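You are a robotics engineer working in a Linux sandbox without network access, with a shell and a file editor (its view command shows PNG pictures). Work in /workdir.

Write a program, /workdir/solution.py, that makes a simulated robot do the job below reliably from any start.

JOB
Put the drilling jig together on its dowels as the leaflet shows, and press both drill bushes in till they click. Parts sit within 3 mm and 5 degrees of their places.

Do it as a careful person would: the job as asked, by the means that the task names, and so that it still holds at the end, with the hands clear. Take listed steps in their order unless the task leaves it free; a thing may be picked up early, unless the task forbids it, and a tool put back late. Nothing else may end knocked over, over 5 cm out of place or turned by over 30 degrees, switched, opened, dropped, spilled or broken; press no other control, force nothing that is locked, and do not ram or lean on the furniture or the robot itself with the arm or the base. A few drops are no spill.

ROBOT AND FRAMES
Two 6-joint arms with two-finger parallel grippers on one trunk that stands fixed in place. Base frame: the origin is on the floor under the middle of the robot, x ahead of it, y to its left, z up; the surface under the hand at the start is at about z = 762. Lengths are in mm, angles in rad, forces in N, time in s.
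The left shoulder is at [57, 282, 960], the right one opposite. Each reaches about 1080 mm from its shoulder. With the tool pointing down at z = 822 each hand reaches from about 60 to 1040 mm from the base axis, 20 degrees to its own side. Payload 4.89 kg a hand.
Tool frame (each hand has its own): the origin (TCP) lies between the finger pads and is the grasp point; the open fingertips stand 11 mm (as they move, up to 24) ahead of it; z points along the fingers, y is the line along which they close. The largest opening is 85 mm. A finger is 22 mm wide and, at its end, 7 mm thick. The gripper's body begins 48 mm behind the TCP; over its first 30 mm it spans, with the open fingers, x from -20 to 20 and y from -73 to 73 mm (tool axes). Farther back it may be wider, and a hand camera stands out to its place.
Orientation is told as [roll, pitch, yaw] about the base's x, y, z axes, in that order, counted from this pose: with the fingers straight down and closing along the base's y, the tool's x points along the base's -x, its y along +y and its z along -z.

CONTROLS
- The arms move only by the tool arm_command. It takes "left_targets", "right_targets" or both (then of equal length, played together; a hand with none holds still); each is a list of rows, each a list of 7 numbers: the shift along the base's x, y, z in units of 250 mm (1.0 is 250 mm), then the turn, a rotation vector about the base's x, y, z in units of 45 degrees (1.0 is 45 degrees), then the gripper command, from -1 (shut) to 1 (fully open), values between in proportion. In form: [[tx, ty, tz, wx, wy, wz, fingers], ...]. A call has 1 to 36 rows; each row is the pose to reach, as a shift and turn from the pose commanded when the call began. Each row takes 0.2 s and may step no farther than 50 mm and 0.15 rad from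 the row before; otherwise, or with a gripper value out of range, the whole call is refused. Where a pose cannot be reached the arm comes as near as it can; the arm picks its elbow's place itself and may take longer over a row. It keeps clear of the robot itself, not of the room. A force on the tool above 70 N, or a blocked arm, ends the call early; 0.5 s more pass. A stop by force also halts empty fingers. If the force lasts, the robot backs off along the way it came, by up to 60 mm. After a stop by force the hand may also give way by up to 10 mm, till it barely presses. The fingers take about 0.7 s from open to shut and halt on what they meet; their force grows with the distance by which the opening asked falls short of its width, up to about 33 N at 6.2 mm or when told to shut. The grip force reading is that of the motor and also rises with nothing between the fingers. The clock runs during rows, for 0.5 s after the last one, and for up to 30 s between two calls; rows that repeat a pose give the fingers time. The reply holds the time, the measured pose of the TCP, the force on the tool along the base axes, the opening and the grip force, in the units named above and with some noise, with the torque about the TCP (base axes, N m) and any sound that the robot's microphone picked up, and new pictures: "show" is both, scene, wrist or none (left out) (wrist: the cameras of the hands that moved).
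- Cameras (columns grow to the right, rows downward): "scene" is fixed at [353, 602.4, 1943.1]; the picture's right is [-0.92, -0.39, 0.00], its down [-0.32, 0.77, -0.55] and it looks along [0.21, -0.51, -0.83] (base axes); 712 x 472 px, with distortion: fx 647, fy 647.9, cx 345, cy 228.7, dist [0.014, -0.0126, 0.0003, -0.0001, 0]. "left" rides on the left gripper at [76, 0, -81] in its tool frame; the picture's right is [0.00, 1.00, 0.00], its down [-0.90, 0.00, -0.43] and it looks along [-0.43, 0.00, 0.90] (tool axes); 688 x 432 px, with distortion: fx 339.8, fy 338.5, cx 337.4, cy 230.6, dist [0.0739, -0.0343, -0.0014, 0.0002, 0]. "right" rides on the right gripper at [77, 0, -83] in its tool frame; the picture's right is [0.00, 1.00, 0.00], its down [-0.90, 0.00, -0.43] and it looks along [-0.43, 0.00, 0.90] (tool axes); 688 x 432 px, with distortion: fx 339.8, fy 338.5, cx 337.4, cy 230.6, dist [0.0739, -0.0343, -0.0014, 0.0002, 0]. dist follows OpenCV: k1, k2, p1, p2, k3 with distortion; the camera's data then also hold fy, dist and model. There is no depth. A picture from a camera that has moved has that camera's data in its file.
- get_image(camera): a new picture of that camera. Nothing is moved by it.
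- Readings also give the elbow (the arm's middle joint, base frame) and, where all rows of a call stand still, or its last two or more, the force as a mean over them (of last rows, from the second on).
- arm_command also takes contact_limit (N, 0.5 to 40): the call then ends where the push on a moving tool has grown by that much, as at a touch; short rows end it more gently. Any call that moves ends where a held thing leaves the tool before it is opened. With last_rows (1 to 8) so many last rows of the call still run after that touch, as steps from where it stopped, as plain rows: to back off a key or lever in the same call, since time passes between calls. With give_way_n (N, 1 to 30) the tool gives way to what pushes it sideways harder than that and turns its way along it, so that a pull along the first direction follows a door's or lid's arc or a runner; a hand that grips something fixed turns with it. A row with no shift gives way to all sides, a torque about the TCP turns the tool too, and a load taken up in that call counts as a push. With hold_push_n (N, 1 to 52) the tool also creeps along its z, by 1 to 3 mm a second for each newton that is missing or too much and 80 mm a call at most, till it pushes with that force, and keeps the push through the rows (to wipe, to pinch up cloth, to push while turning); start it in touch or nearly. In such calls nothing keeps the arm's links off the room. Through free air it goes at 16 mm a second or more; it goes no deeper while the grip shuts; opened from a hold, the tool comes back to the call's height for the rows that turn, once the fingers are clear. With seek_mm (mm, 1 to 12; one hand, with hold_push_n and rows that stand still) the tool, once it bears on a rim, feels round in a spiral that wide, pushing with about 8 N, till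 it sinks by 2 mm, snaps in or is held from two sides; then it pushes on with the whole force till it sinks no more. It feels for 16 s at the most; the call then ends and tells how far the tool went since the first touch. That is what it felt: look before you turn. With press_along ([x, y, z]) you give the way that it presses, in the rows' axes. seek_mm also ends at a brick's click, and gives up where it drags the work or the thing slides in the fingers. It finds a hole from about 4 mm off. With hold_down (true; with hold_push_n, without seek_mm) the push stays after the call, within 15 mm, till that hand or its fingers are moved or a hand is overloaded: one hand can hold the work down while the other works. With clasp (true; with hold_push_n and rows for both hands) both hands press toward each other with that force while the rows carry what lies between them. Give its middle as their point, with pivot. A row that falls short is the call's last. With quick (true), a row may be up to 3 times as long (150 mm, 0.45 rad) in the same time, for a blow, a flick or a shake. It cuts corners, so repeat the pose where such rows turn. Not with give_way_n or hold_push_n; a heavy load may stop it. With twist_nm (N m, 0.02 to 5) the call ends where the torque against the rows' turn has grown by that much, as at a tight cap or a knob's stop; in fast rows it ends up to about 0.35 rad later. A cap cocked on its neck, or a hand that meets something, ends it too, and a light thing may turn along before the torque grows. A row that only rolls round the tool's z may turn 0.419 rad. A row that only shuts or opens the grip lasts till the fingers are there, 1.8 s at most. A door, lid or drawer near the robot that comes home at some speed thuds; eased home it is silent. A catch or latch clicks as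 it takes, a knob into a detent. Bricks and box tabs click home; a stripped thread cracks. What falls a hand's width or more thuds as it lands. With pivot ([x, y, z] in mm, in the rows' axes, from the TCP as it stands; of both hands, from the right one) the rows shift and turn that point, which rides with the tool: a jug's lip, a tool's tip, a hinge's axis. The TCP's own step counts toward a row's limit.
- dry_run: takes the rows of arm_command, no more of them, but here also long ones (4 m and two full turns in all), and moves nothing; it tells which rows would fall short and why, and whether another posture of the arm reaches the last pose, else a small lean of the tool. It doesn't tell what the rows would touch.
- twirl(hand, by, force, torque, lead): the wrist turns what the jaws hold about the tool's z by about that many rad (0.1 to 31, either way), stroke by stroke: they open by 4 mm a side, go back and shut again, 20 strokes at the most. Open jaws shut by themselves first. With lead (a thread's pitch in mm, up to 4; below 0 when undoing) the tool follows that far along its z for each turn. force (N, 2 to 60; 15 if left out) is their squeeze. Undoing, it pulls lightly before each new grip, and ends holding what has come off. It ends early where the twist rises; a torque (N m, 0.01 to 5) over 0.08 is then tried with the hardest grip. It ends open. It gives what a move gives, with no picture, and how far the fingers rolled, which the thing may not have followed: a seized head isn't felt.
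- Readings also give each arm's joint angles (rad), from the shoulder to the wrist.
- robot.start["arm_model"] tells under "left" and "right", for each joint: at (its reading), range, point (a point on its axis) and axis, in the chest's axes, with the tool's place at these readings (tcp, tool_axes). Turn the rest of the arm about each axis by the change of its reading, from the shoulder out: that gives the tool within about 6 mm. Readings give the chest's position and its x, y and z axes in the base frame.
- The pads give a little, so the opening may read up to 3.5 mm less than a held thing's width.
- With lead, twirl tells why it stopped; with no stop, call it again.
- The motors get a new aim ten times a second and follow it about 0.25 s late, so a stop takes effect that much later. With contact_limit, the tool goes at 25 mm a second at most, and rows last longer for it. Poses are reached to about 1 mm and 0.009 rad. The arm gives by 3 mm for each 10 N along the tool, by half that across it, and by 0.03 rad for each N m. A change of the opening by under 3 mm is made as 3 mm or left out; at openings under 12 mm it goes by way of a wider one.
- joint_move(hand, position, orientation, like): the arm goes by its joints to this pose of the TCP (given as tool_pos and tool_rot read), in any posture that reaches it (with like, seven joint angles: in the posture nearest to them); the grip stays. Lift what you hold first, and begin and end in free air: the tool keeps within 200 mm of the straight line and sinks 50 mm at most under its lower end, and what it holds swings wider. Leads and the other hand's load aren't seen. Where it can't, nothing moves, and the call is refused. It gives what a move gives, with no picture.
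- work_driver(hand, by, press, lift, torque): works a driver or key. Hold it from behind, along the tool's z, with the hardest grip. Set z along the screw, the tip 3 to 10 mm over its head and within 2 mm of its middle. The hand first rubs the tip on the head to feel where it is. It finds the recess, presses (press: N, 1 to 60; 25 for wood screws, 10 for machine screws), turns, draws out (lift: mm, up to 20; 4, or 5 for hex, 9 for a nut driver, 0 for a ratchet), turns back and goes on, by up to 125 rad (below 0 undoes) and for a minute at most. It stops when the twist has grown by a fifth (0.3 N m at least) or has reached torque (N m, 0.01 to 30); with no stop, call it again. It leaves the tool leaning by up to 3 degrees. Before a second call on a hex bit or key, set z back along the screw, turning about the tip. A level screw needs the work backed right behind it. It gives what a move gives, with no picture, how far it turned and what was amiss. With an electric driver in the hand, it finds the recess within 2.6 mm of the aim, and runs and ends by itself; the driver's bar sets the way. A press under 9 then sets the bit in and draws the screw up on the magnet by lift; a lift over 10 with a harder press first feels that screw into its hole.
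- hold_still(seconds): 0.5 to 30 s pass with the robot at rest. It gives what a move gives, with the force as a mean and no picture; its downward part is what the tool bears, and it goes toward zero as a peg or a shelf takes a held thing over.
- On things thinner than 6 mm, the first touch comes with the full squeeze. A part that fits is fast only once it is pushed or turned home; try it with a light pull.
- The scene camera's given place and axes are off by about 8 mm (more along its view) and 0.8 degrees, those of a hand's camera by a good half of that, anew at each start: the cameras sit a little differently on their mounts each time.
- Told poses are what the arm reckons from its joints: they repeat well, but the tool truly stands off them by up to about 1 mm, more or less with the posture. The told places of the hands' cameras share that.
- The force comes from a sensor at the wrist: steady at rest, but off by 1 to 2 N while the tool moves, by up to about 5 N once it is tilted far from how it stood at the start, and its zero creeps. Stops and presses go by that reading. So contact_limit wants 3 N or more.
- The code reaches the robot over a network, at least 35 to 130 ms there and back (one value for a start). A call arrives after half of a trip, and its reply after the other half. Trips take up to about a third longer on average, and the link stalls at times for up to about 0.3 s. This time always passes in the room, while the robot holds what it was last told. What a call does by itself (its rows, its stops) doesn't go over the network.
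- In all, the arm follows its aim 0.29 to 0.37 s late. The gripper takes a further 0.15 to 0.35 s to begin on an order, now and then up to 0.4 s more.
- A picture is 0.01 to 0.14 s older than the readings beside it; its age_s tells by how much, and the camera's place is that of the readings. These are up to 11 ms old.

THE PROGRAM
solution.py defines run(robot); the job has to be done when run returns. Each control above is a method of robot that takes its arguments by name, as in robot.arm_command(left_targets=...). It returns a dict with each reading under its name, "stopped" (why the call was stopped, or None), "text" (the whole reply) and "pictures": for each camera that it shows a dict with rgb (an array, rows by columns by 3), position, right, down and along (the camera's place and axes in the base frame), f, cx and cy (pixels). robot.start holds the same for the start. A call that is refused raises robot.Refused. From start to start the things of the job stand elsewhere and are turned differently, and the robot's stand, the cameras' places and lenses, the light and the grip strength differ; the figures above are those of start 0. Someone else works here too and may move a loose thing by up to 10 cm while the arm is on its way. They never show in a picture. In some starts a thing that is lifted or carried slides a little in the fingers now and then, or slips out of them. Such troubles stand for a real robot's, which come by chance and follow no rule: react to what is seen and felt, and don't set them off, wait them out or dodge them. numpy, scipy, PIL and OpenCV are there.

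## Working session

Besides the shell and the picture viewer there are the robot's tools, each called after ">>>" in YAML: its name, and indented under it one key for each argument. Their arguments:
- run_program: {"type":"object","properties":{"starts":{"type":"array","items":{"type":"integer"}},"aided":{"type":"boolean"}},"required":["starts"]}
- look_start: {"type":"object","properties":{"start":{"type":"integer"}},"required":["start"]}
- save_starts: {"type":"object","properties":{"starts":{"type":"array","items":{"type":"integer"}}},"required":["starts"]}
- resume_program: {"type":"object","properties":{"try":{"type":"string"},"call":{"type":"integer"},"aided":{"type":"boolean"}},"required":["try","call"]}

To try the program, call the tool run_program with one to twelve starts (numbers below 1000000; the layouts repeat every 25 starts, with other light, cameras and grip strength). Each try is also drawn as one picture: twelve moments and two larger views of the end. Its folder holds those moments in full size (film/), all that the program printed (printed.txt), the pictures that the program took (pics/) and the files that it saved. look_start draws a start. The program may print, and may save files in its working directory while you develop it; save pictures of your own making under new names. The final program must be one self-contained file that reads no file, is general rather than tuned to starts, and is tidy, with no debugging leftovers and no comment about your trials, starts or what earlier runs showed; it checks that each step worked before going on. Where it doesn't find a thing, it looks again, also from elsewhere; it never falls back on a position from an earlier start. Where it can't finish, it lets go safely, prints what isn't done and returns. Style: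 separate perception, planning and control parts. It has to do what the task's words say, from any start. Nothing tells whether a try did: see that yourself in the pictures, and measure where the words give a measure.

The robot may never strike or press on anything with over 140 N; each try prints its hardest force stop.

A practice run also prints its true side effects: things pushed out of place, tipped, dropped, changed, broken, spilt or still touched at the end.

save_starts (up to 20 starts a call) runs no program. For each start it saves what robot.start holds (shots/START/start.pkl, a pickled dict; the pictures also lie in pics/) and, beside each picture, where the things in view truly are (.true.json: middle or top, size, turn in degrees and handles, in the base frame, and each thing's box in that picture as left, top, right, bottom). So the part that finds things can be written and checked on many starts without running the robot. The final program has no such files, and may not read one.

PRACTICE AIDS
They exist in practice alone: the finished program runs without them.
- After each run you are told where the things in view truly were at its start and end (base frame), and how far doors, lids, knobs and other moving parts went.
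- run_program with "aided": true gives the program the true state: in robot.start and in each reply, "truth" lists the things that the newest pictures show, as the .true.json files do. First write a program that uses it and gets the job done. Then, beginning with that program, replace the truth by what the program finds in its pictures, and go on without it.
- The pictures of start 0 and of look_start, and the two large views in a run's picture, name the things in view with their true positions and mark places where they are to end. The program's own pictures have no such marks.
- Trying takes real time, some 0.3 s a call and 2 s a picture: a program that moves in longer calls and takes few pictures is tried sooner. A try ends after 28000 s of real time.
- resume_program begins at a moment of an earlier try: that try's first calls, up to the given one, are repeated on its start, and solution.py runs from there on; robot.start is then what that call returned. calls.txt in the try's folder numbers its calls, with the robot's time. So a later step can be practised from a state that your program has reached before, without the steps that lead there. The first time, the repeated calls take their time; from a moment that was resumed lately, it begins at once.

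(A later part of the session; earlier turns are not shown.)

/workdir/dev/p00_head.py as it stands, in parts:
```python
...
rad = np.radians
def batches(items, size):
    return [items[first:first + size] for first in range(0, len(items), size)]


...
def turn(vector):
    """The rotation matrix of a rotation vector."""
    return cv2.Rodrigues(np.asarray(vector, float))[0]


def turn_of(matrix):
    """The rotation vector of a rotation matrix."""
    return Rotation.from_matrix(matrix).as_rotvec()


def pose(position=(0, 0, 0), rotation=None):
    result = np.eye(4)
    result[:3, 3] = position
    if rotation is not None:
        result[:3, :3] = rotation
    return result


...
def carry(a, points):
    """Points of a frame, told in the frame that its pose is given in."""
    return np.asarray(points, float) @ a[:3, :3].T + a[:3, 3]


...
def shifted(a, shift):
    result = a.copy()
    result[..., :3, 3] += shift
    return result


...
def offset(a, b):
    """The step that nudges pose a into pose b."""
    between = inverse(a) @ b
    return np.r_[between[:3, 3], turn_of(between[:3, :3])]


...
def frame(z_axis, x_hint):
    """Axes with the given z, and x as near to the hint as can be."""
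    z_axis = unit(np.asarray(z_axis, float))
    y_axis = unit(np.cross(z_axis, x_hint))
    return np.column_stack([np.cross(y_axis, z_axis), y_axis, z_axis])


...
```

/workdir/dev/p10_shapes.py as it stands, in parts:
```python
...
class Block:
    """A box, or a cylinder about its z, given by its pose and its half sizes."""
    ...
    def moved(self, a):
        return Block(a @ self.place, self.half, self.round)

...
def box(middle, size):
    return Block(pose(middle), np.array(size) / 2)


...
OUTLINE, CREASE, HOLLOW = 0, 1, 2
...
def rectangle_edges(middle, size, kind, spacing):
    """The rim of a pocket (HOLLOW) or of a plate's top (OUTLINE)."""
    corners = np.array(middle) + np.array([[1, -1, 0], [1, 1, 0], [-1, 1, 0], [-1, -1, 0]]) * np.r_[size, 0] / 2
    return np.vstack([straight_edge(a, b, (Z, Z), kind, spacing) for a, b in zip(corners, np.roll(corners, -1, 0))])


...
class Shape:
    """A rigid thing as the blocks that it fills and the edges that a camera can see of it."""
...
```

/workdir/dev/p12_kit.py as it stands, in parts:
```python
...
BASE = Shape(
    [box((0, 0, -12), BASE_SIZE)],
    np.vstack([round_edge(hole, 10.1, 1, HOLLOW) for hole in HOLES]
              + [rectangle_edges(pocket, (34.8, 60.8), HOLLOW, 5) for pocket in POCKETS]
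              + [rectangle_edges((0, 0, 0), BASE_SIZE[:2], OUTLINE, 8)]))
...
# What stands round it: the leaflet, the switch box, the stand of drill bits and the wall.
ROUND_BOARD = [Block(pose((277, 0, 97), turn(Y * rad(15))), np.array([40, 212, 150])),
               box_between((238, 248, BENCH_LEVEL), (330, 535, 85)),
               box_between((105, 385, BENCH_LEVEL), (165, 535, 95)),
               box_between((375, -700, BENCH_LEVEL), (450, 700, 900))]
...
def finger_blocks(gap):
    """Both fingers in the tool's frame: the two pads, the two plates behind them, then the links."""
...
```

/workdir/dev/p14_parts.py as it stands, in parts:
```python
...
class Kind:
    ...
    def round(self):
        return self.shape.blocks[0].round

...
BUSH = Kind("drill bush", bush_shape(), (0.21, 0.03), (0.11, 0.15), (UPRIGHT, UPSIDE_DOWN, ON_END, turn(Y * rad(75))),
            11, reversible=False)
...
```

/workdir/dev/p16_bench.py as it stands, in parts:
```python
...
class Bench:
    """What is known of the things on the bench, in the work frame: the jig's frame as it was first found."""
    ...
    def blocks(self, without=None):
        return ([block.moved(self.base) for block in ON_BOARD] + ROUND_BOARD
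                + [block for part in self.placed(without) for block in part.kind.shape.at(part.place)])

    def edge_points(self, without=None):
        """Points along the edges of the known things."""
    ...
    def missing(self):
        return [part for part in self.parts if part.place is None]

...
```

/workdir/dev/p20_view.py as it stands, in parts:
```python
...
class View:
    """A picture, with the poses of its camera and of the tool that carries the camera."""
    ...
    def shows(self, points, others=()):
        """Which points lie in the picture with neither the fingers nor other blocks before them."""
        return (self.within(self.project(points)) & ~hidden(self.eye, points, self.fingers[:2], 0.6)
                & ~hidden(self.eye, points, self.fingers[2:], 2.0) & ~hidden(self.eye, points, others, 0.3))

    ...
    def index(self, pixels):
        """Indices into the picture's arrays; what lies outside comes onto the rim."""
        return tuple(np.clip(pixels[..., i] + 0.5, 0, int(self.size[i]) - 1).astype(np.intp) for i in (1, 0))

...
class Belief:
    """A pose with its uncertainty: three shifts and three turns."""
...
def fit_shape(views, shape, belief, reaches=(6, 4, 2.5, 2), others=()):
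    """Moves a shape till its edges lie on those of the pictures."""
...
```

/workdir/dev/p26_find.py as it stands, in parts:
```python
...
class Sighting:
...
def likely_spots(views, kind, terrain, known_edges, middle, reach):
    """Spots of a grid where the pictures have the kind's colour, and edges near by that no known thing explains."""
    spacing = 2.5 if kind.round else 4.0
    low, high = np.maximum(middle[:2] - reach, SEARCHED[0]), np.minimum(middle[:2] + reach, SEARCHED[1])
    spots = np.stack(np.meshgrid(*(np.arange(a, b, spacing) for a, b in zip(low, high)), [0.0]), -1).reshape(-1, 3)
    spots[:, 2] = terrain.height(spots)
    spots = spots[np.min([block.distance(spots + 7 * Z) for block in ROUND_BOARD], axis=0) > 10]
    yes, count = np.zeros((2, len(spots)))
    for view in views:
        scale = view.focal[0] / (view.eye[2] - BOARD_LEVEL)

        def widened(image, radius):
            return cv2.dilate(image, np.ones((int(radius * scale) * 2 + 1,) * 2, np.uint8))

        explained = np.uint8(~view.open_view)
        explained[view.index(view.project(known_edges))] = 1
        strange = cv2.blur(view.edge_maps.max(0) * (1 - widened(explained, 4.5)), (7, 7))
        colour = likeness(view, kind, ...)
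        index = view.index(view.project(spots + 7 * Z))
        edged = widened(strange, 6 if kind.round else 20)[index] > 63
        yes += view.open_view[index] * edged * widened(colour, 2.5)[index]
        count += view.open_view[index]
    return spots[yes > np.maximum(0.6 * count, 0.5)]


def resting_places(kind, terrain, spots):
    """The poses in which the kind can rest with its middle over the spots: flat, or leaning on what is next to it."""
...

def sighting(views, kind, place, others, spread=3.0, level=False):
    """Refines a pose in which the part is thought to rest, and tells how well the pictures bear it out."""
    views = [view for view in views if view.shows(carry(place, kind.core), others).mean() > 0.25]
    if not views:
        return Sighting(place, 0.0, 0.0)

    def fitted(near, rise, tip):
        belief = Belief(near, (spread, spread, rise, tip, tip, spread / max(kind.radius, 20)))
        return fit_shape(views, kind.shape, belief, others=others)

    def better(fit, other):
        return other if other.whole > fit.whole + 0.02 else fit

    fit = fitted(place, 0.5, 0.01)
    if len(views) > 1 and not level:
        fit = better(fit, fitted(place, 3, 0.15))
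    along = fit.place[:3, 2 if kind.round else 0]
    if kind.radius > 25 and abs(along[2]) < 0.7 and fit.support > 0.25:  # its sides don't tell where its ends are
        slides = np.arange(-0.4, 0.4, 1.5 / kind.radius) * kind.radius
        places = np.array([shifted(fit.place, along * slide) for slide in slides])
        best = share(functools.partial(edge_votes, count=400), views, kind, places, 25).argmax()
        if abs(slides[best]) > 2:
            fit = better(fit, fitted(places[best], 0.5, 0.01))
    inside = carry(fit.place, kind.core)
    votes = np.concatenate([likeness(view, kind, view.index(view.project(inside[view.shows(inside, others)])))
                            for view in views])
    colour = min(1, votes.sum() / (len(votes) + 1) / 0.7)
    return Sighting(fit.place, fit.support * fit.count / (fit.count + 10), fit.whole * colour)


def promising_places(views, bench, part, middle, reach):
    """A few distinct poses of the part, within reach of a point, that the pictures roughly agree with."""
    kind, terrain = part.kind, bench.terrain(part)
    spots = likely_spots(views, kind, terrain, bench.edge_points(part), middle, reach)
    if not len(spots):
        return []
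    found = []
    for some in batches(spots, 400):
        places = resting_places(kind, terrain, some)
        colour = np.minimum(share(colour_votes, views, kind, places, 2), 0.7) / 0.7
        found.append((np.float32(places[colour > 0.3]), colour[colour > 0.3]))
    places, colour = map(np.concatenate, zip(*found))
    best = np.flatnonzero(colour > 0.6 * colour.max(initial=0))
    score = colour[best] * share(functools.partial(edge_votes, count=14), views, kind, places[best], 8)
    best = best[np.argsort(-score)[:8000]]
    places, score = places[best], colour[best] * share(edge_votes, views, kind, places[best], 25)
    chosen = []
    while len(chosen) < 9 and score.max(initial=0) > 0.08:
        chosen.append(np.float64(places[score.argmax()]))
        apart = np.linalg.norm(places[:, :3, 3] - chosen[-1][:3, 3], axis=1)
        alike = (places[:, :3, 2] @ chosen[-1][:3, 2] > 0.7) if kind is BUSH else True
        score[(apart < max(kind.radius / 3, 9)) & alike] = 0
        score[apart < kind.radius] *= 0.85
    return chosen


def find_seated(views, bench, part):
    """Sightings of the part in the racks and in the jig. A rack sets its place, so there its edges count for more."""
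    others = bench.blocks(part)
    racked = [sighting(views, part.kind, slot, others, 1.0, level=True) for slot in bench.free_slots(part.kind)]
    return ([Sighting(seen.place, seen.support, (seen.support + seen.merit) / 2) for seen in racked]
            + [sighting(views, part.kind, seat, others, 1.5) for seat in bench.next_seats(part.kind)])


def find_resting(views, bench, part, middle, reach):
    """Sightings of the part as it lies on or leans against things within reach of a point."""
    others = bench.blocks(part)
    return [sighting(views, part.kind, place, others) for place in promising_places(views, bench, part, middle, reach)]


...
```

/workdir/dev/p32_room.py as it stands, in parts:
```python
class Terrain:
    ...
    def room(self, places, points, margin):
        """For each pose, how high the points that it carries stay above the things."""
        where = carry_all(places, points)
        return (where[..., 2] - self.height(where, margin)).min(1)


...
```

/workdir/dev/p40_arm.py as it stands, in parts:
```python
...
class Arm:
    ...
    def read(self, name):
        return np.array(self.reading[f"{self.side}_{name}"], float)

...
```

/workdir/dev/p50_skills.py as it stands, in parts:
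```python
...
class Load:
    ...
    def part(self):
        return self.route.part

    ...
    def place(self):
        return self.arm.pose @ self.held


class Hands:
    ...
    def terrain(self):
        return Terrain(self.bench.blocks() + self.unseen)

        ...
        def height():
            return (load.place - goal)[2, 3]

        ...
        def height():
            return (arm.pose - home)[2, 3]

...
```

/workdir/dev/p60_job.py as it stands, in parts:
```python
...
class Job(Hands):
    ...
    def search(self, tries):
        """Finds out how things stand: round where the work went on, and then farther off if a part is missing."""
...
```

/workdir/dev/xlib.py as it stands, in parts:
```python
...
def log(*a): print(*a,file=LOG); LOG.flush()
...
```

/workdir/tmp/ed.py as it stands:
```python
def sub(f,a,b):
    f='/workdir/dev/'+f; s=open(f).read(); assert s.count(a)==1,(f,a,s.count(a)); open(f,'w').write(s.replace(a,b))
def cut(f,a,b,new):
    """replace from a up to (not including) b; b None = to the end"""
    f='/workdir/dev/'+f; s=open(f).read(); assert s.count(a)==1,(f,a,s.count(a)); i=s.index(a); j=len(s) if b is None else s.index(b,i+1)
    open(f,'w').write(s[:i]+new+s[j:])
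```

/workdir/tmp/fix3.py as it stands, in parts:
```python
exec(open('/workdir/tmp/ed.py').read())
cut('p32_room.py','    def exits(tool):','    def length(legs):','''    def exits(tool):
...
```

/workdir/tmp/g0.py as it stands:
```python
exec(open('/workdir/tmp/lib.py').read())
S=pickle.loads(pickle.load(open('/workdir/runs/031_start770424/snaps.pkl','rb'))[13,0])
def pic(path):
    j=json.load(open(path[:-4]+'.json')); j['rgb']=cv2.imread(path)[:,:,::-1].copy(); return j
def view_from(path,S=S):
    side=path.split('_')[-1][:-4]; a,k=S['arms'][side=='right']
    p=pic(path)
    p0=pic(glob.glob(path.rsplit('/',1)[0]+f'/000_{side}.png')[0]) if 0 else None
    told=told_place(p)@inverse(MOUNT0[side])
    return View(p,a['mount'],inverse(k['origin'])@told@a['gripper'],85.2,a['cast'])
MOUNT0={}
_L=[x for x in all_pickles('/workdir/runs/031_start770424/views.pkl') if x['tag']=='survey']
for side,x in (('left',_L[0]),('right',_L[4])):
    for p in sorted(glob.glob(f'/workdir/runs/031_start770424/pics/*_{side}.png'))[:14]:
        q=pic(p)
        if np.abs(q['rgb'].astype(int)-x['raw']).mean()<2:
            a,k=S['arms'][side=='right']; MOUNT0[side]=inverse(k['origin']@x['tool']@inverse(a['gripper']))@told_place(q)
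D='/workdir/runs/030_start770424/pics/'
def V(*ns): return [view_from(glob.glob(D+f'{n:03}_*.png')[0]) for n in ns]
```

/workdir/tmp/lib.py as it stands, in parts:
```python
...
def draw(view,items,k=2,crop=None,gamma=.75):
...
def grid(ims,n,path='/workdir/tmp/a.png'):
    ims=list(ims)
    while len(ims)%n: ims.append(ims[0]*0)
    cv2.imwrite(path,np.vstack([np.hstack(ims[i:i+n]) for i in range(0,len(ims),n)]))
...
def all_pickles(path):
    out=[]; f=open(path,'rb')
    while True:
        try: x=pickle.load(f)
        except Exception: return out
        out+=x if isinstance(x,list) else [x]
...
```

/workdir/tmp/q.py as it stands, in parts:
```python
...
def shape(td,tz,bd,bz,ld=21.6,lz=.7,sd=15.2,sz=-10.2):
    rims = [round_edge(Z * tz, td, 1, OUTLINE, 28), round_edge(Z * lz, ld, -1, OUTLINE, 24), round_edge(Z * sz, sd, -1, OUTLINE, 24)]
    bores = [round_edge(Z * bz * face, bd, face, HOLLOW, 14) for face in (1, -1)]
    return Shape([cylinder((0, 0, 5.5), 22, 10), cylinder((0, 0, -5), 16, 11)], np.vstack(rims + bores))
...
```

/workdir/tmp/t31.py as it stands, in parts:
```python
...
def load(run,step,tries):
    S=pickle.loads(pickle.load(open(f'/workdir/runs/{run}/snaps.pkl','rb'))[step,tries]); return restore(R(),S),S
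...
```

View /workdir/tmp/a.png

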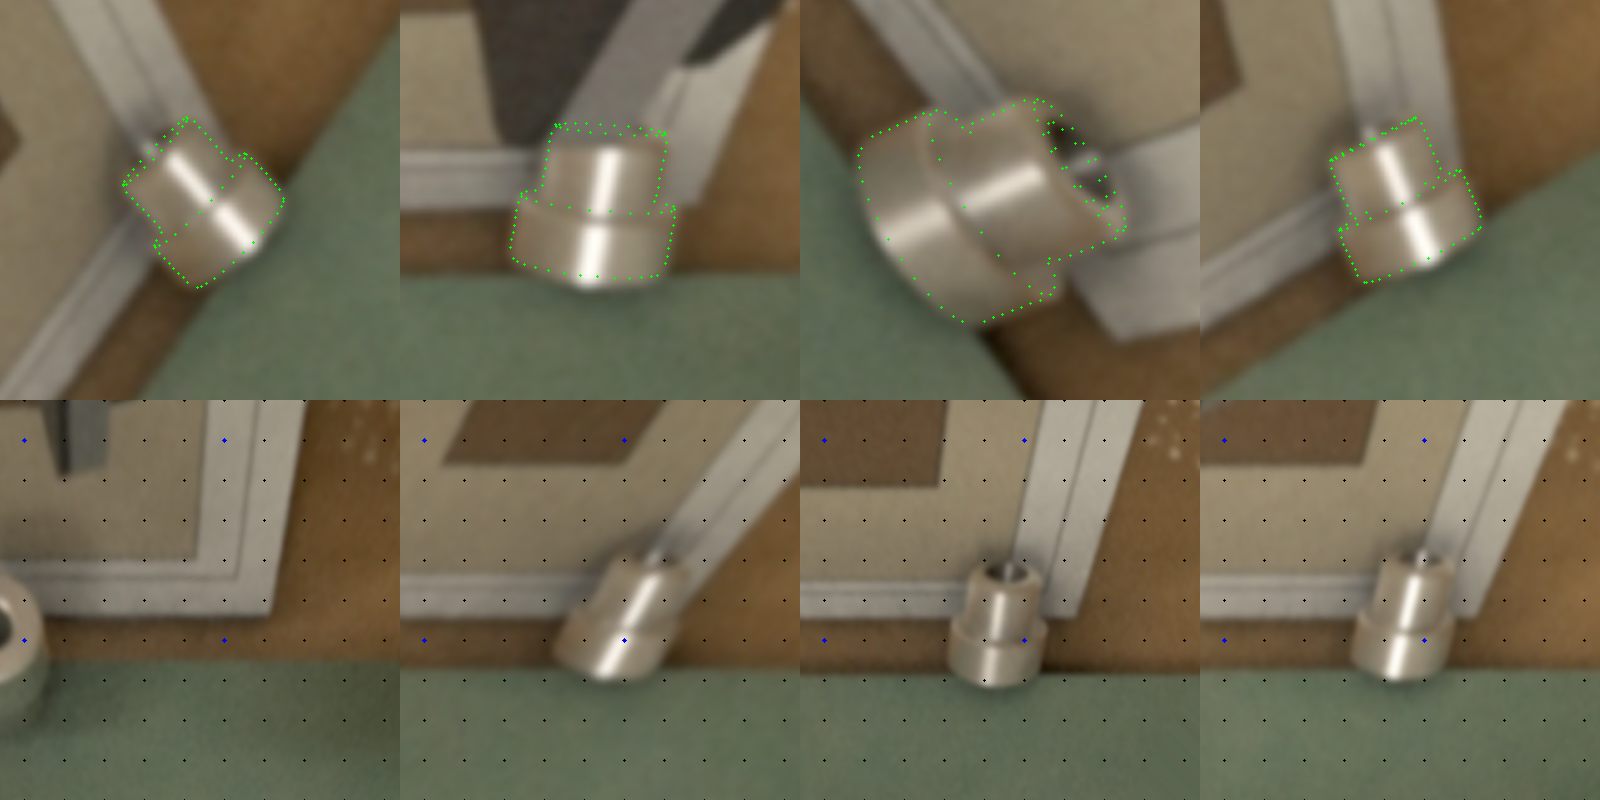

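```bash
cd /workdir; python - <<'E'
import glob,re
n=0
for f in sorted(glob.glob('runs/0[12]*/log.txt')):
    L=open(f).read().splitlines(); n+=any(l.startswith('STEP 0 ') for l in L)
    for i,l in enumerate(L):
        if 'TROUBLE' in l and 'slipped' in l:
            t=next(x for x in L[i::-1] if x.strip().startswith('take')); j=i-L[i::-1].index(t)
            kind=re.search('the (.*) slipped',l).group(1)
            sp=next((x for x in L[i:] if 'spot '+kind in x),'NONE')
            print(f[5:-8],kind,'from',t.split(' at ')[1][:22],'after',[x.split()[0] for x in L[j+1:i]],'->',sp.split(kind)[-1])
print(n)
E
grep -h "slipped" runs/030*/printed.txt
```

```text
011_start0 dowel from [-55.0 195.0   6.0] TR after ['gap'] ->  0.37 [ 33.0 -31.0   5.0] [-0.3  0.9 -0.0]
011_start13 long fence from [151.0  19.0  -9.0] TR after ['gap'] ->  0.9 [159.0  17.0  -9.0] [-0.0  0.0  1.0]
015_start32 bush bridge from [ 144.0 -225.0  -18.0] after ['gap'] ->  0.94 [ 143.0 -227.0  -18.0] [-0.0  0.0  1.0]
015_start32 bush bridge from [ 143.0 -227.0  -18.0] after ['gap'] ->  0.95 [ 144.0 -227.0  -18.0] [-0.0  0.0  1.0]
015_start37 bush bridge from [ 181.0 -287.0  -18.0] after ['gap'] ->  0.92 [ 156.0 -278.0  -18.0] [-0.0 -0.0  1.0]
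016_start29 bush bridge from [ 130.0 -160.0  -18.0] after ['gap'] ->  0.89 [ 131.0 -161.0  -18.0] [0.0 0.0 1.0]
016_start75 bush bridge from [ 145.0 -225.0  -18.0] after ['gap'] ->  0.95 [ 145.0 -227.0  -18.0] [-0.0  0.0  1.0]
023_start78 bush bridge from [ -90.0 -128.0  -18.0] after ['gap'] ->  0.86 [ -81.0 -142.0  -12.0] [-0.2  0.0  1.0]
023_start87 backing pad from [  -6.0 -203.0  -14.0] after ['gap'] ->  0.84 [  -7.0 -196.0  -14.0] [ 0.0 -0.0  1.0]
023_start91 backing pad from [ -14.0 -243.0  -14.0] after ['gap'] ->  0.84 [ -11.0 -241.0  -14.0] [0.0 0.0 1.0]
026_start101 backing pad from [   0.0 -197.0  -14.0] after ['gap'] ->  0.82 [   3.0 -109.0   10.0] [-0.0  0.0  1.0]
026_start107 bush bridge from [ 144.0 -225.0  -18.0] after ['gap'] ->  0.95 [ 144.0 -227.0  -18.0] [-0.0  0.0  1.0]
028_start125 backing pad from [ -18.0 -280.0  -14.0] after ['gap'] ->  0.83 [ -18.0 -280.0  -15.0] [0.0 0.0 1.0]
028_start125 backing pad from [-127.0 -106.0  -17.0] after ['gap'] ->  0.76 [-131.0 -102.0  -18.0] [-0.2  0.0  1.0]
028_start125 dowel from [  0.0 238.0   6.0]  after ['gap'] ->  0.53 [ -1.0 237.0   6.0] [0.0 0.0 1.0]
028_start133 short guide from [ 98.0 269.0  -9.0]  after ['gap'] ->  0.94 [ 98.0 271.0  -9.0] [-0.0  0.0  1.0]
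028_start139 dowel from [-55.0 280.0   6.0]  after ['gap'] ->  0.52 [-56.0 279.0   6.0] [0.0 0.0 1.0]
028_start139 end stop from [106.0 -27.0 -10.0]  after ['gap'] ->  0.92 [106.0 -27.0  -9.0] [-0.0 -0.0  1.0]
029_start153 backing pad from [   4.0 -194.0  -14.0] after ['gap'] ->  0.84 [   4.0 -194.0  -14.0] [0.0 0.0 1.0]
61
Step 13: the drill bush slipped out of the fingers.
Step 14: the drill bush slipped out of the fingers.
```

```bash
cd /workdir/tmp; cat > g2.py <<'E'
exec(open('/workdir/tmp/lib.py').read())
def mk(d):
    v=View.__new__(View); v.__dict__.update(d); v.size=np.array(v.raw.shape[1::-1]); v.eye=v.place[:3,3]
    v.fingers=[b.moved(v.tool) for b in finger_blocks(v.gap)]; return v
# front face as a thin plate: frame at the middle of the foot line, z out of the face
H=300
plate=Shape([box((0,0,-1),(H,424,2))],rectangle_edges((0,0,0),(H,424),OUTLINE,6))
t=rad(15); up=np.array([np.sin(t),0,np.cos(t)]); n=np.array([-np.cos(t),0,np.sin(t)])
P0=pose(np.array([206,0,-36])+up*H/2,frame(n,up))
ims=[]
for d in sorted(glob.glob('/workdir/runs/02[89]_start*')):
    L=all_pickles(d+'/views.pkl'); vs=[mk(x) for x in L[:8]]
    vs=[vs[i] for i in (0,1,4,5)]
    f=fit_shape(vs,plate,Belief(P0,(3,3,3,.02,.02,.02)))
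    print(d[-8:],f'{f.support:.2f}',f.count,carry(f.place,[-H/2,212,0]).round(1),carry(f.place,[-H/2,-212,0]).round(1),np.degrees(np.arcsin(f.place[2,2])).round(1))
    if len(ims)<4: ims.append(draw(vs[1+2*(len(ims)%2)],[(plate,f.place)],1))
grid(ims,2)
E
python g2.py
```

```text
start125 0.79 308 [205.8 212.4 -36.4] [ 204.  -211.5  -34.5] 15.4
start126 0.87 240 [204.2 212.4 -34.8] [ 204.6 -211.6  -34.8] 15.4
start127 0.83 293 [204.8 212.6 -35.2] [ 203.9 -211.3  -33.7] 16.6
start133 0.85 313 [205.1 212.2 -35.8] [ 204.  -211.8  -34.9] 15.3
start134 0.86 304 [204.6 212.1 -35.3] [ 204.1 -211.9  -34.8] 15.3
start136 0.84 223 [203.8 212.4 -34.1] [ 203.9 -211.6  -34.9] 15.3
start139 0.81 257 [204.8 212.5 -36. ] [ 204.7 -211.5  -35. ] 15.5
start144 0.73 283 [204.5 213.1 -28.5] [ 203.6 -210.9  -35.5] 15.9
start153 0.73 254 [203.5 212.2 -29.5] [ 200.4 -211.7  -30.7] 16.2
start154 0.71 224 [206.1 212.5 -29.4] [ 203.6 -211.5  -29.3] 15.2
start162 0.72 302 [202.9 210.1 -33.8] [ 207.  -213.8  -32.3] 15.2
start163 0.42 300 [214.8 209.7 -45.1] [ 208.7 -214.   -30.8] 14.1
start167 0.84 284 [205.  212.9 -35.9] [ 204.  -211.1  -34.9] 15.6
start168 0.77 246 [205.3 213.3 -34.8] [ 204.1 -210.7  -34.4] 15.6
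start171 0.83 251 [204.6 212.4 -34.7] [ 204.5 -211.6  -35. ] 15.1
start172 0.82 270 [204.  212.8 -33.4] [ 203.7 -211.2  -33.4] 15.9
```

View /workdir/tmp/a.png

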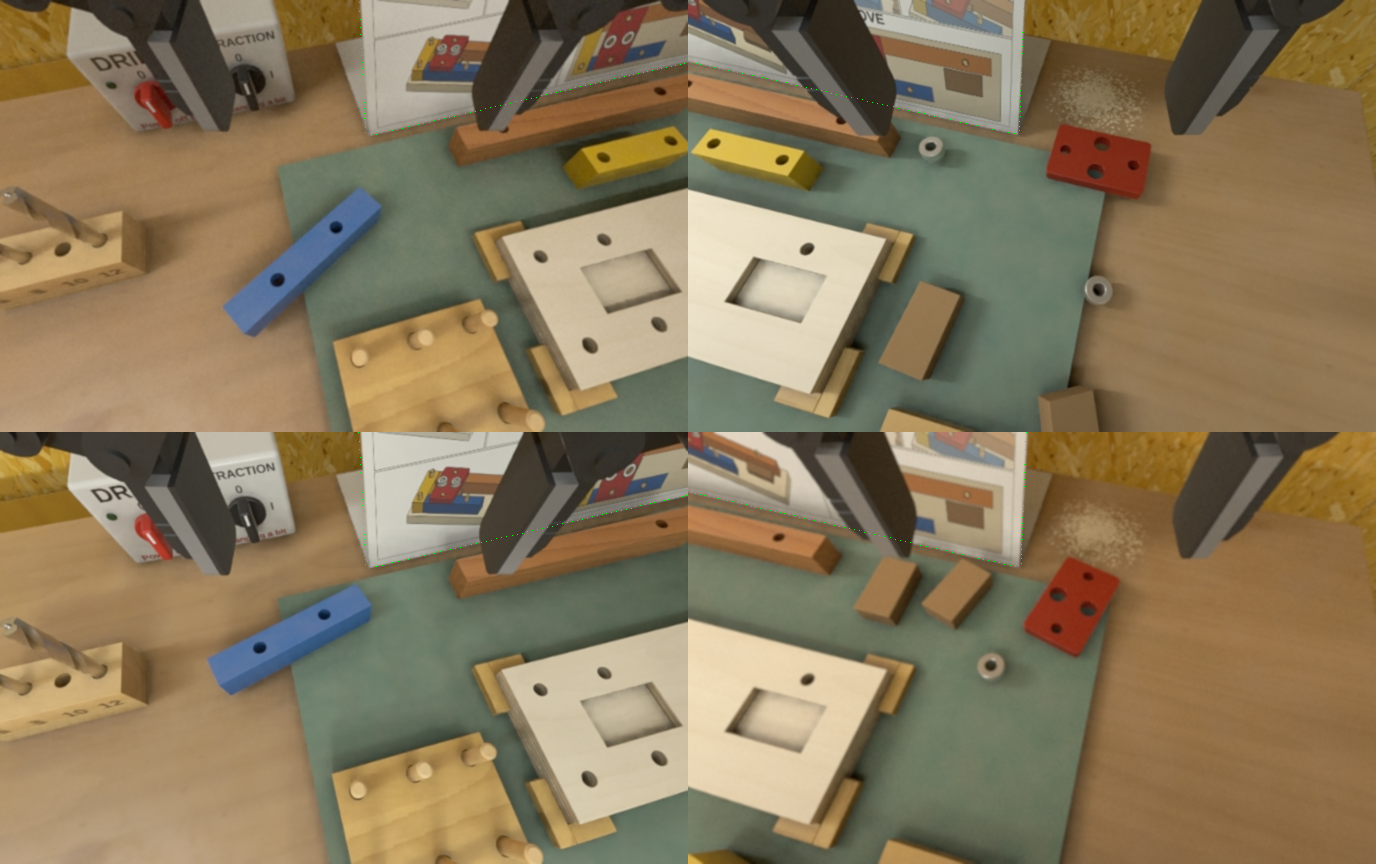

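```bash
cd /workdir; python - <<'E'
exec(open('/workdir/tmp/ed.py').read())
sub('p12_kit.py','Block(pose((277, 0, 97)','Block(pose((281, 0, 97)')
sub('p26_find.py','for block in ROUND_BOARD], axis=0) > 10]','for block in ROUND_BOARD], axis=0) > 3]')
sub('p26_find.py','''def sighting(views''','''def wedged_places(kind, terrain, spots):
    """Poses in which the kind may be caught at any slant, over those of the spots that are next to something higher."""
    spots = spots[terrain.height(spots, kind.radius) > spots[:, 2] + 3]
    turns = np.array([pose(rotation=turn(Z * yaw) @ turn(Y * tilt)) for tilt in np.arange(1, 8) * np.pi / 8
                      for yaw in np.linspace(0, 2 * np.pi, int(16 * np.sin(tilt)), endpoint=False)])
    places = shifted(np.tile(turns, (len(spots), 1, 1)), spots.repeat(len(turns), 0))
    rises = -terrain.room(places, kind.skin, 0)
    return shifted(places, rises[:, None] * Z)[rises < 1.5 * kind.radius]


def sighting(views''')
cut('p26_find.py','def promising_places','    found = []\n    for some in batches(spots, 400)','''def promising_places(views, kind, terrain, spots, places_over):
    """A few distinct poses that the pictures roughly agree with, out of those that places_over gives for the spots."""
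''')
sub('p26_find.py','places = resting_places(kind, terrain, some)','places = places_over(kind, terrain, some)')
sub('p26_find.py','''    others = bench.blocks(part)
    return [sighting(views, part.kind, place, others) for place in promising_places(views, bench, part, middle, reach)]
''','''    kind, terrain, others = part.kind, bench.terrain(part), bench.blocks(part)
    spots = likely_spots(views, kind, terrain, bench.edge_points(part), middle, reach)

    def sightings(places_over):
        places = promising_places(views, kind, terrain, spots, places_over) if len(spots) else []
        return [sighting(views, kind, place, others) for place in places]

    wedged = sightings(wedged_places) if kind is BUSH else []
    return sightings(resting_places) + [Sighting(seen.place, seen.support, seen.merit - 0.08) for seen in wedged]
''')
E
sed -n '/^def promising_places/,/^def fit_jig/p' dev/p26_find.py; cd tmp; cat > g3.py <<'E'
exec(open('/workdir/tmp/g0.py').read())
def bench13():
    B=Bench(); B.base=S['base']
    for p,(pl,st) in zip(B.parts,S['parts']): p.place,p.step=(pl,st) if st is not None else (None,None)
    return B
if __name__=='__main__':
  B=bench13(); part=B.missing()[0]
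  for ns in [(392,394,396),(392,394,396,398,400,402,404,407,410,412,414),(434,436,438),(434,436,438,440,442,444,446)]:
    vs=V(*ns); t=time.time()
    F=sorted(find_resting(vs,B,part,np.zeros(3) if len(ns)>3 else np.array([175,-148,0]),1000 if len(ns)>3 else 190),key=lambda s:-s.merit)
    print(ns,f'{time.time()-t:.1f}s')
    for s in F[:5]: print(f'  {s.merit:.2f} {s.support:.2f}',s.place[:3,3].round(1),s.place[:3,2].round(2))
E
python g3.py
```

```text
def promising_places(views, kind, terrain, spots, places_over):
    """A few distinct poses that the pictures roughly agree with, out of those that places_over gives for the spots."""
    found = []
    for some in batches(spots, 400):
        places = places_over(kind, terrain, some)
        colour = np.minimum(share(colour_votes, views, kind, places, 2), 0.7) / 0.7
        found.append((np.float32(places[colour > 0.3]), colour[colour > 0.3]))
    places, colour = map(np.concatenate, zip(*found))
    best = np.flatnonzero(colour > 0.6 * colour.max(initial=0))
    score = colour[best] * share(functools.partial(edge_votes, count=14), views, kind, places[best], 8)
    best = best[np.argsort(-score)[:8000]]
    places, score = places[best], colour[best] * share(edge_votes, views, kind, places[best], 25)
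    chosen = []
    while len(chosen) < 9 and score.max(initial=0) > 0.08:
        chosen.append(np.float64(places[score.argmax()]))
        apart = np.linalg.norm(places[:, :3, 3] - chosen[-1][:3, 3], axis=1)
        alike = (places[:, :3, 2] @ chosen[-1][:3, 2] > 0.7) if kind is BUSH else True
        score[(apart < max(kind.radius / 3, 9)) & alike] = 0
        score[apart < kind.radius] *= 0.85
    return chosen


def find_seated(views, bench, part):
    """Sightings of the part in the racks and in the jig. A rack sets its place, so there its edges count for more."""
    others = bench.blocks(part)
    racked = [sighting(views, part.kind, slot, others, 1.0, level=True) for slot in bench.free_slots(part.kind)]
    return ([Sighting(seen.place, seen.support, (seen.support + seen.merit) / 2) for seen in racked]
            + [sighting(views, part.kind, seat, others, 1.5) for seat in bench.next_seats(part.kind)])


def find_resting(views, bench, part, middle, reach):
    """Sightings of the part as it lies on or leans against things within reach of a point."""
    kind, terrain, others = part.kind, bench.terrain(part), bench.blocks(part)
    spots = likely_spots(views, kind, terrain, bench.edge_points(part), middle, reach)

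    def sightings(places_over):
        places = promising_places(views, kind, terrain, spots, places_over) if len(spots) else []
        return [sighting(views, kind, place, others) for place in places]

    wedged = sightings(wedged_places) if kind is BUSH else []
    return sightings(resting_places) + [Sighting(seen.place, seen.support, seen.merit - 0.08) for seen in wedged]


def fit_jig(views, bench, others):
(392, 394, 396) 2.4s
  0.57 0.63 [ 198.8 -191.2  -22.9] [-0.58 -0.01 -0.82]
  0.44 0.41 [ 200.5 -192.3  -27.5] [-0.92  0.26  0.28]
  0.41 0.40 [ 197.2 -189.3  -25.5] [-0.26 -0.93  0.26]
  0.27 0.34 [ 196.  -179.6  -18.1] [-0.34 -0.94 -0.  ]
  0.24 0.30 [199.5 -83.5 -25.5] [ 0.97 -0.01  0.26]
(392, 394, 396, 398, 400, 402, 404, 407, 410, 412, 414) 6.4s
  0.32 0.31 [196.4 117.6 -24.5] [0.84 0.01 0.55]
  0.32 0.31 [197.  136.2 -25.5] [0.83 0.01 0.56]
  0.29 0.29 [ 200.  -189.6  -25.5] [-0.9  -0.35  0.26]
  0.28 0.29 [197.3 153.4 -25.8] [ 0.84 -0.    0.55]
  0.26 0.28 [198.8 -33.1 -25.4] [0.97 0.02 0.26]
(434, 436, 438) 2.5s
  0.55 0.62 [ 198.3 -190.7  -21.8] [-0.57 -0.02 -0.82]
  0.49 0.46 [ 199.1 -191.9  -28.4] [-0.29 -0.9   0.32]
  0.41 0.39 [ 198.8 -192.   -25.8] [-0.87  0.33  0.37]
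  0.31 0.38 [ 195.2 -186.6  -20.3] [-0.47 -0.53  0.71]
  0.22 0.25 [200.  -83.6 -25.6] [0.97 0.01 0.26]
(434, 436, 438, 440, 442, 444, 446) 5.3s
  0.50 0.57 [ 198.2 -190.8  -22. ] [-0.57 -0.02 -0.82]
  0.45 0.42 [ 196.8 -190.   -25.4] [-0.3  -0.92  0.26]
  0.40 0.38 [ 198.8 -191.2  -24.1] [-0.88  0.39  0.29]
  0.33 0.39 [ 194.5 -187.2  -19.7] [-0.26 -0.89  0.38]
  0.27 0.30 [196.8 -77.  -22.3] [ 0.96 -0.02  0.28]
```

```bash
cd /workdir/tmp; cat > g4.py <<'E'
src=open('/workdir/tmp/g3.py').read(); exec(src[:src.index("if __name__")])
B=bench13(); part=B.missing()[0]; others=B.blocks(part)
P=sighting(V(392,394,396),BUSH,pose((198.5,-191,-22.3),frame((-.58,0,-.82),X)),others).place
ims=[]
for n in (392,394,396,398,400,402,404,407,410,412,414,434,436,438,440,442,900,902,904,906,909,941,943,945,947):
    v,=V(n)
    if v.shows(carry(P,BUSH.core),others).mean()>.25:
        s=sighting([v],BUSH,P,others,1.5); print(n,f'{s.merit:.2f} {s.support:.2f}',(s.place-P)[:3,3].round(1))
        im=draw(v,[(BUSH.shape,P)],4,(P[:3,3],30)); cv2.putText(im,str(n),(4,18),0,.6,(0,0,255),2); ims.append(im)
grid(ims,6)
vs=V(392,394,396,398,400,402,404,407,410,412,414); T=B.terrain(part)
sp=likely_spots(vs,BUSH,T,B.edge_points(part),np.zeros(3),1000); print(len(sp),sp[np.linalg.norm(sp[:,:2]-P[:2,3],axis=1)<5])
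for p in promising_places(vs,BUSH,T,sp,wedged_places): print(p[:3,3].round(),p[:3,2].round(1))
s=sighting(vs,BUSH,P,others); print(s.merit,s.support)
E
python g4.py
```

```text
392 0.68 0.63 [0.4 0.3 0. ]
394 0.71 0.64 [-0.3 -0.2  0. ]
396 0.66 0.61 [-0.1 -0.1  0.1]
400 0.41 0.38 [-0.4 -0.4 -0. ]
402 0.54 0.49 [ 1.  -1.2  0.1]
404 0.64 0.49 [ 0.2  0.6 -0. ]
407 0.73 0.68 [ 0.3 -2.7  0.3]
434 0.69 0.65 [-0.4  0.3 -0. ]
436 0.69 0.64 [ 0.4 -0.1  0.1]
438 0.68 0.63 [0.3 0.3 0. ]
440 0.69 0.65 [-0.1 -0.1  0. ]
442 0.37 0.34 [-0.5 -1.  -0.1]
904 0.49 0.41 [ 0.6 -0.6  0. ]
909 0.64 0.58 [ 2.1 -0.4  0.1]
947 0.60 0.56 [ 0.5 -0.5 -0. ]
1429 [[ 200.  -192.5  -36. ]
 [ 202.5 -192.5  -36. ]
 [ 200.  -190.   -36. ]
 [ 202.5 -190.   -36. ]
 [ 197.5 -187.5  -36. ]
 [ 200.  -187.5  -36. ]]
[198. -92. -15.] [-0.7 -0.2 -0.7]
[198. -30. -15.] [-0.7 -0.2 -0.7]
[ 195. -182.  -17.] [-0.6 -0.7  0.4]
[198. -48. -15.] [-0.7 -0.2 -0.7]
[ 198. -118.  -15.] [-0.7 -0.2 -0.7]
[198.  55. -15.] [-0.7  0.2 -0.7]
[198. -68. -15.] [-0.7 -0.2 -0.7]
[198.  72. -15.] [-0.7  0.2 -0.7]
[-50. -42.  10.] [0.9 0.  0.4]
0.5405691567943643 0.5327699862922225
```

View /workdir/tmp/a.png

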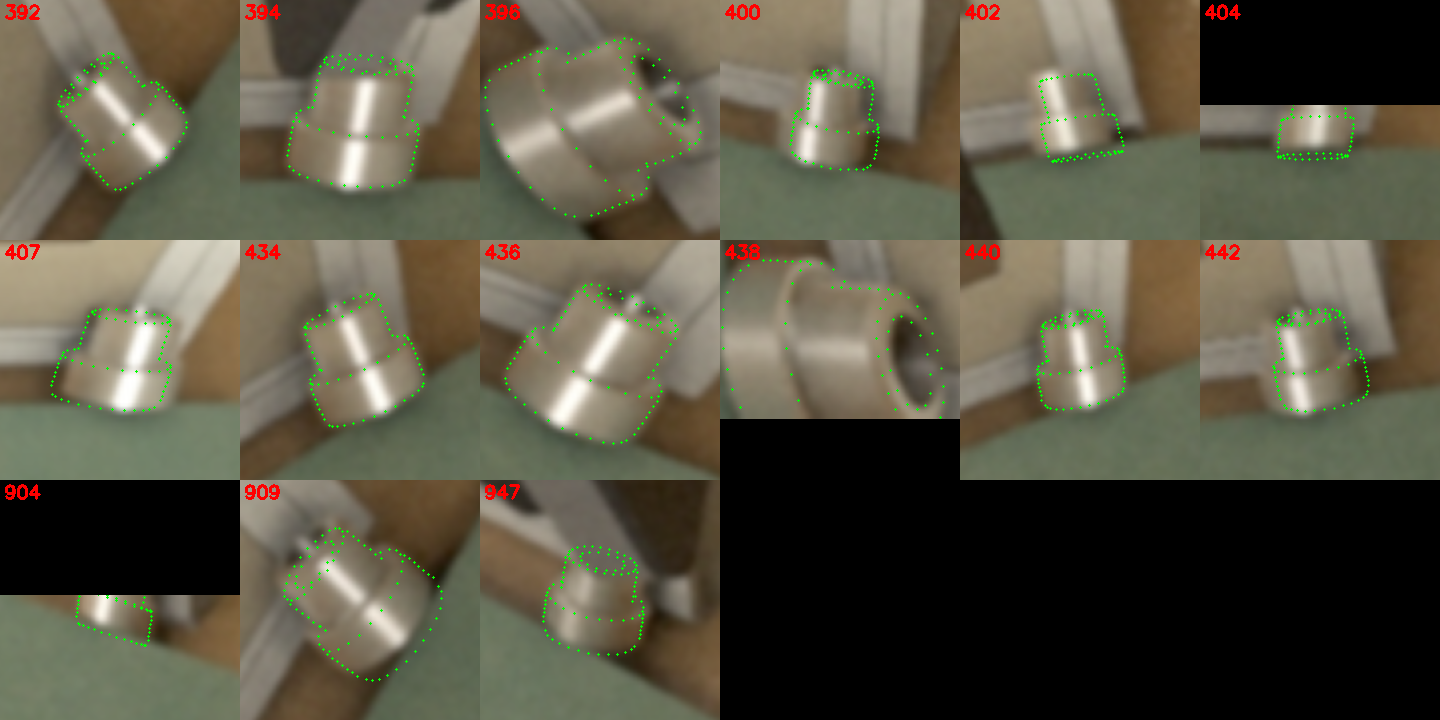

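```bash
cd /workdir/tmp; cat > g5.py <<'E'
exec(open('/workdir/tmp/g0.py').read())
for r in ('020_start28','021_start28','022_start28','023_start28'):
    try:
        D_=pickle.load(open(f'/workdir/runs/{r}/snaps.pkl','rb')); s=pickle.loads(next(iter(D_.values())))
        print(r,[np.r_[(a['gripper']@a['mount'])[:3,3],np.degrees(turn_of((a['gripper']@a['mount'])[:3,:3]))].round(1) for a,k in s['arms']])
    except Exception as e: print(r,e)
for side in ('left','right'):
    print(side,MOUNT0[side][:3,3],np.degrees(turn_of(MOUNT0[side][:3,:3])))
    for r in ('030','031'):
        j=json.load(open(f'/workdir/runs/{r}_start770424/pics/000_{side}.json')); print(j['position'],j['along'],j['f'])
print(S['base'][:3,3],[k['origin'][:3,3] for a,k in S['arms']])
for r in ('030','031'):
  for p in sorted(glob.glob(f'/workdir/runs/{r}_start770424/pics/*.png'))[3:19]:
    v=view_from(p); f=fit_shape([v],BASE,Belief(np.eye(4),(3,3,.2,.001,.001,.01))); print(r,p[-13:],f'{f.support:.2f}',f.place[:3,3].round(1),np.degrees(turn_of(f.place[:3,:3]))[2].round(2))
E
python g5.py
```

```text
020_start28 [Errno 2] No such file or directory: '/workdir/runs/020_start28/snaps.pkl'
021_start28 [Errno 2] No such file or directory: '/workdir/runs/021_start28/snaps.pkl'
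022_start28 [Errno 2] No such file or directory: '/workdir/runs/022_start28/snaps.pkl'
023_start28 [array([ 76.1,   0.2, -74.1, -19.9, -19.6,  88.6]), array([ 78.9,   1.9, -83.2, -20.3, -20.1,  88.1])]
left [ 76.936  -0.2   -81.854] [-20.062 -19.961  88.375]
[456.9, 170.1, 1133.7] [0.4315, 0.0004, -0.9021] 339.8
[456.9, 170.1, 1133.7] [0.4315, 0.0004, -0.9021] 339.8
right [ 75.4     0.034 -82.9  ] [-20.036 -19.993  88.406]
[528.1, -255.1, 1151.0] [0.4306, 0.0009, -0.9026] 339.8
[528.1, -255.1, 1151.0] [0.4306, 0.0009, -0.9026] 339.8
[-0.23   0.418  0.112] [array([764.769, -20.062, 797.279]), array([764.497, -20.229, 797.589])]
030 /003_left.png 0.98 [ 0.  -0.1  0.4] -0.02
030 /006_left.png 0.96 [ 0.1 -0.1  0.3] -0.02
030 /009_left.png 0.97 [0.1 0.1 0.1] -0.02
030 /012_left.png 0.92 [-0.1 -0.2  0.2] 0.0
030 /014_left.png 0.97 [ 0.  -0.3  0.2] -0.02
030 /017_left.png 0.98 [-0.2 -0.3  0. ] 0.02
030 /019_left.png 0.96 [ 0.1 -0.7  0.1] 0.01
030 /022_left.png 0.95 [-0.1 -0.4  0.1] -0.04
030 026_right.png 0.98 [-0.2  0.2  0.1] 0.05
030 028_right.png 0.97 [-0.   0.1  0.1] 0.06
030 031_right.png 0.98 [1.3 1.7 0.1] 0.04
030 034_right.png 0.89 [ 0.9 -1.4  0.2] 0.07
030 036_right.png 0.96 [-0.2 -0.   0.2] 0.09
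030 039_right.png 0.96 [ 0.1 -0.1  0.1] -0.01
030 041_right.png 0.95 [-0.   0.7  0.1] -0.01
030 044_right.png 0.95 [-0.3  0.   0.1] 0.02
031 /003_left.png 0.98 [ 0.  -0.2  0.4] -0.03
031 /006_left.png 0.97 [0.1 0.  0.3] 0.01
031 /009_left.png 0.97 [ 0.1 -0.1  0.2] -0.02
031 /012_left.png 0.92 [-0.  -0.3  0.2] -0.01
031 /014_left.png 0.97 [ 0.1 -0.3  0.1] -0.01
031 /017_left.png 0.98 [-0.1 -0.3  0. ] 0.03
031 /019_left.png 0.96 [ 0.4 -0.6  0.1] -0.01
031 /022_left.png 0.95 [ 0.3 -0.3  0.1] -0.07
031 026_right.png 0.98 [0.  0.1 0.2] 0.07
031 028_right.png 0.97 [ 0.1 -0.   0.1] 0.09
031 031_right.png 0.98 [1.2 1.6 0.1] 0.05
031 034_right.png 0.89 [ 0.9 -1.6  0.3] 0.05
031 036_right.png 0.96 [-0.1  0.1  0.2] 0.12
031 039_right.png 0.96 [ 0.1 -0.2  0.1] -0.01
031 041_right.png 0.95 [-0.2  0.6  0. ] -0.03
031 044_right.png 0.94 [-0.2  0.1  0.1] 0.01
```

```bash
cd /workdir/tmp; cat > g6.py <<'E'
exec(open('/workdir/tmp/g0.py').read())
L=all_pickles('/workdir/runs/031_start770424/views.pkl')
P=sorted(glob.glob('/workdir/runs/031_start770424/pics/*.png'))[3:]
R=[pic(p)['rgb'] for p in P[:40]]
for x in L[:20]:
    for p,r in zip(P,R):
        if np.abs(r[::8,::8].astype(int)-x['raw'][::8,::8]).mean()<1:
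            print(x['tag'],p[-13:],offset(view_from(p).place,x['place'])*[1,1,1,57,57,57])
for a,k in S['arms']: print(offset(np.eye(4),a['gripper'])*[1,1,1,57,57,57],(a['gripper']@a['mount'])[:3,3])
E
python g6.py; grep -n "TRUE" /workdir/runs/031_start770424/log.txt | grep "take" | cut -c1-200
```

```text
survey /014_left.png [ 0.  0. -0. -0.  0. -0.]
survey /017_left.png [ 0.145 -0.115  0.458 -0.037 -0.001 -0.006]
survey /019_left.png [-0.126 -0.1    0.319  0.048  0.047 -0.038]
survey /022_left.png [ 0.061  0.147  0.562  0.063 -0.004  0.054]
survey 036_right.png [-0. -0. -0.  0. -0.  0.]
survey 039_right.png [ 0.732  0.005  0.497 -0.    -0.004  0.004]
survey 041_right.png [-0.054  0.239  0.557 -0.011 -0.086  0.036]
survey 044_right.png [ 0.168 -0.084  0.567  0.03   0.003 -0.013]
take 047_right.png [ 0.208 -0.02   0.49   0.045  0.05  -0.001]
held 054_right.png [ 0.501  0.147  0.399  0.051 -0.044 -0.064]
held 057_right.png [ 0.     0.188  0.309  0.056 -0.04  -0.042]
jig 057_right.png [ 0.     0.188  0.309  0.056 -0.04  -0.042]
jig 070_right.png [ 0.323 -0.039  0.511  0.036 -0.044  0.045]
check 070_right.png [ 0.323 -0.039  0.511  0.036 -0.044  0.045]
take 073_right.png [ 0.169  0.289  0.052 -0.025  0.001 -0.015]
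held 080_right.png [ 0.422  0.097  0.266  0.056 -0.04   0.052]
held 083_right.png [ 0.354 -0.261  0.511 -0.024 -0.019  0.08 ]
jig 083_right.png [ 0.354 -0.261  0.511 -0.024 -0.019  0.08 ]
jig 096_right.png [ 0.552  0.17   0.023 -0.018 -0.012  0.019]
check 096_right.png [ 0.552  0.17   0.023 -0.018 -0.012  0.019]
[ 0.227  0.02  -0.002  0.013  0.031 -0.003] [ 77.666  -1.145 -91.284]
[ 0.225  0.049 -0.008 -0.003  0.033  0.001] [ 77.34  -0.42 -86.08]
18:  take backing pad right lean 0 skew 0 w 60 cost 0.5 sup 0.84 merit 0.87 [ 0.3  0.3  0.3 -0.0  0.0 -0.0] at [   5.0 -201.0  -14.0] TRUE[-0.4 -0.3  0.7] T0
28:  take backing pad right lean 1 skew 0 w 60 cost 0.5 sup 0.85 merit 0.89 [ 0.1  1.1  0.3  0.3 -0.0 -0.2] at [  63.0 -245.0  -15.0] TRUE[-1.4 -0.2  0.8] T0
38:  take dowel right lean 0 skew 0 w 10 cost 0.4 sup 0.46 merit 0.48 [ 0.2 -0.2  0.0 -0.1  0.0  0.0] at [-55.0 196.0   6.0] TRUE[-0.0  0.6  0.0] T0
48:  take dowel left lean 0 skew 0 w 10 cost 0.3 sup 0.63 merit 0.61 [ 0.5  0.2  0.0  0.0  0.0 -0.0] at [ -0.0 196.0   6.0] TRUE[-0.2  0.4 -0.1] T0
58:  take dowel left lean 0 skew 0 w 10 cost 0.3 sup 0.59 merit 0.57 [ 0.4 -0.0  0.0 -0.0  0.0 -0.0] at [ -0.0 238.0   6.0] TRUE[-0.3  0.5 -0.1] T0
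68:  take dowel left lean 0 skew 0 w 10 cost 0.3 sup 0.61 merit 0.60 [-0.5 -0.4 -0.0 -0.1 -0.1  0.0] at [  1.0 280.0   6.0] TRUE[0.2 0.4 0.1] T0
78:  take dowel left lean 0 skew 0 w 10 cost 0.3 sup 0.52 merit 0.54 [-0.4  0.1 -0.0  0.0 -0.0  0.0] at [-55.0 237.0   6.0] TRUE[-0.1  0.0 -0.0] T0
88:  take dowel left lean 0 skew 0 w 10 cost 0.3 sup 0.52 merit 0.55 [ 0.2  0.1  0.0 -0.2 -0.0  0.0] at [-55.0 279.0   6.0] TRUE[-0.4  0.3 -0.2] T0
106:  take long fence right lean 30 skew 0 w 26 cost 2.3 sup 0.87 merit 0.21 [ 0.6 -0.8 -0.2  0.0  0.0 -0.0] at [149.0  20.0  -9.0] TRUE[-0.7 -0.4  0.0] T0
117:  take short guide right lean 0 skew 0 w 26 cost 0.4 sup 0.85 merit 0.84 [-0.1 -0.3  0.3  0.0  0.1 -0.0] at [-107.0  -20.0   -9.0] TRUE[-0.4  0.1  0.3] T0
128:  take end stop left lean 0 skew 0 w 26 cost 0.4 sup 0.90 merit 0.92 [-0.7 -0.1  0.0  0.0 -0.0  0.3] at [141.0 231.0  -9.0] TRUE[-0.4  0.8 -0.1] T0
139:  take bush bridge right lean 0 skew 0 w 58 cost 0.7 sup 0.93 merit 0.89 [-0.4 -1.2 -0.1 -0.1  0.1  0.1] at [ 142.0 -225.0  -18.0] TRUE[-1.0 -0.6 -0.1] T0
150:  take drill bush right lean 0 skew 0 w 22 cost 0.7 sup 0.66 merit 0.70 [ 1.6 -0.4  0.1 -0.0  0.0 -0.0] at [ 155.0 -298.0  -14.0] TRUE[-1.1 -0.3 -0.3] T0
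165:  take drill bush right lean 5 skew 0 w 22 cost 0.7 sup 0.63 merit 0.70 [ 0.7  0.2  0.0 -0.0  0.1 -0.2] at [ 175.0 -148.0  -13.0] TRUE[-0.9 -0.2 -1.0] T0
```

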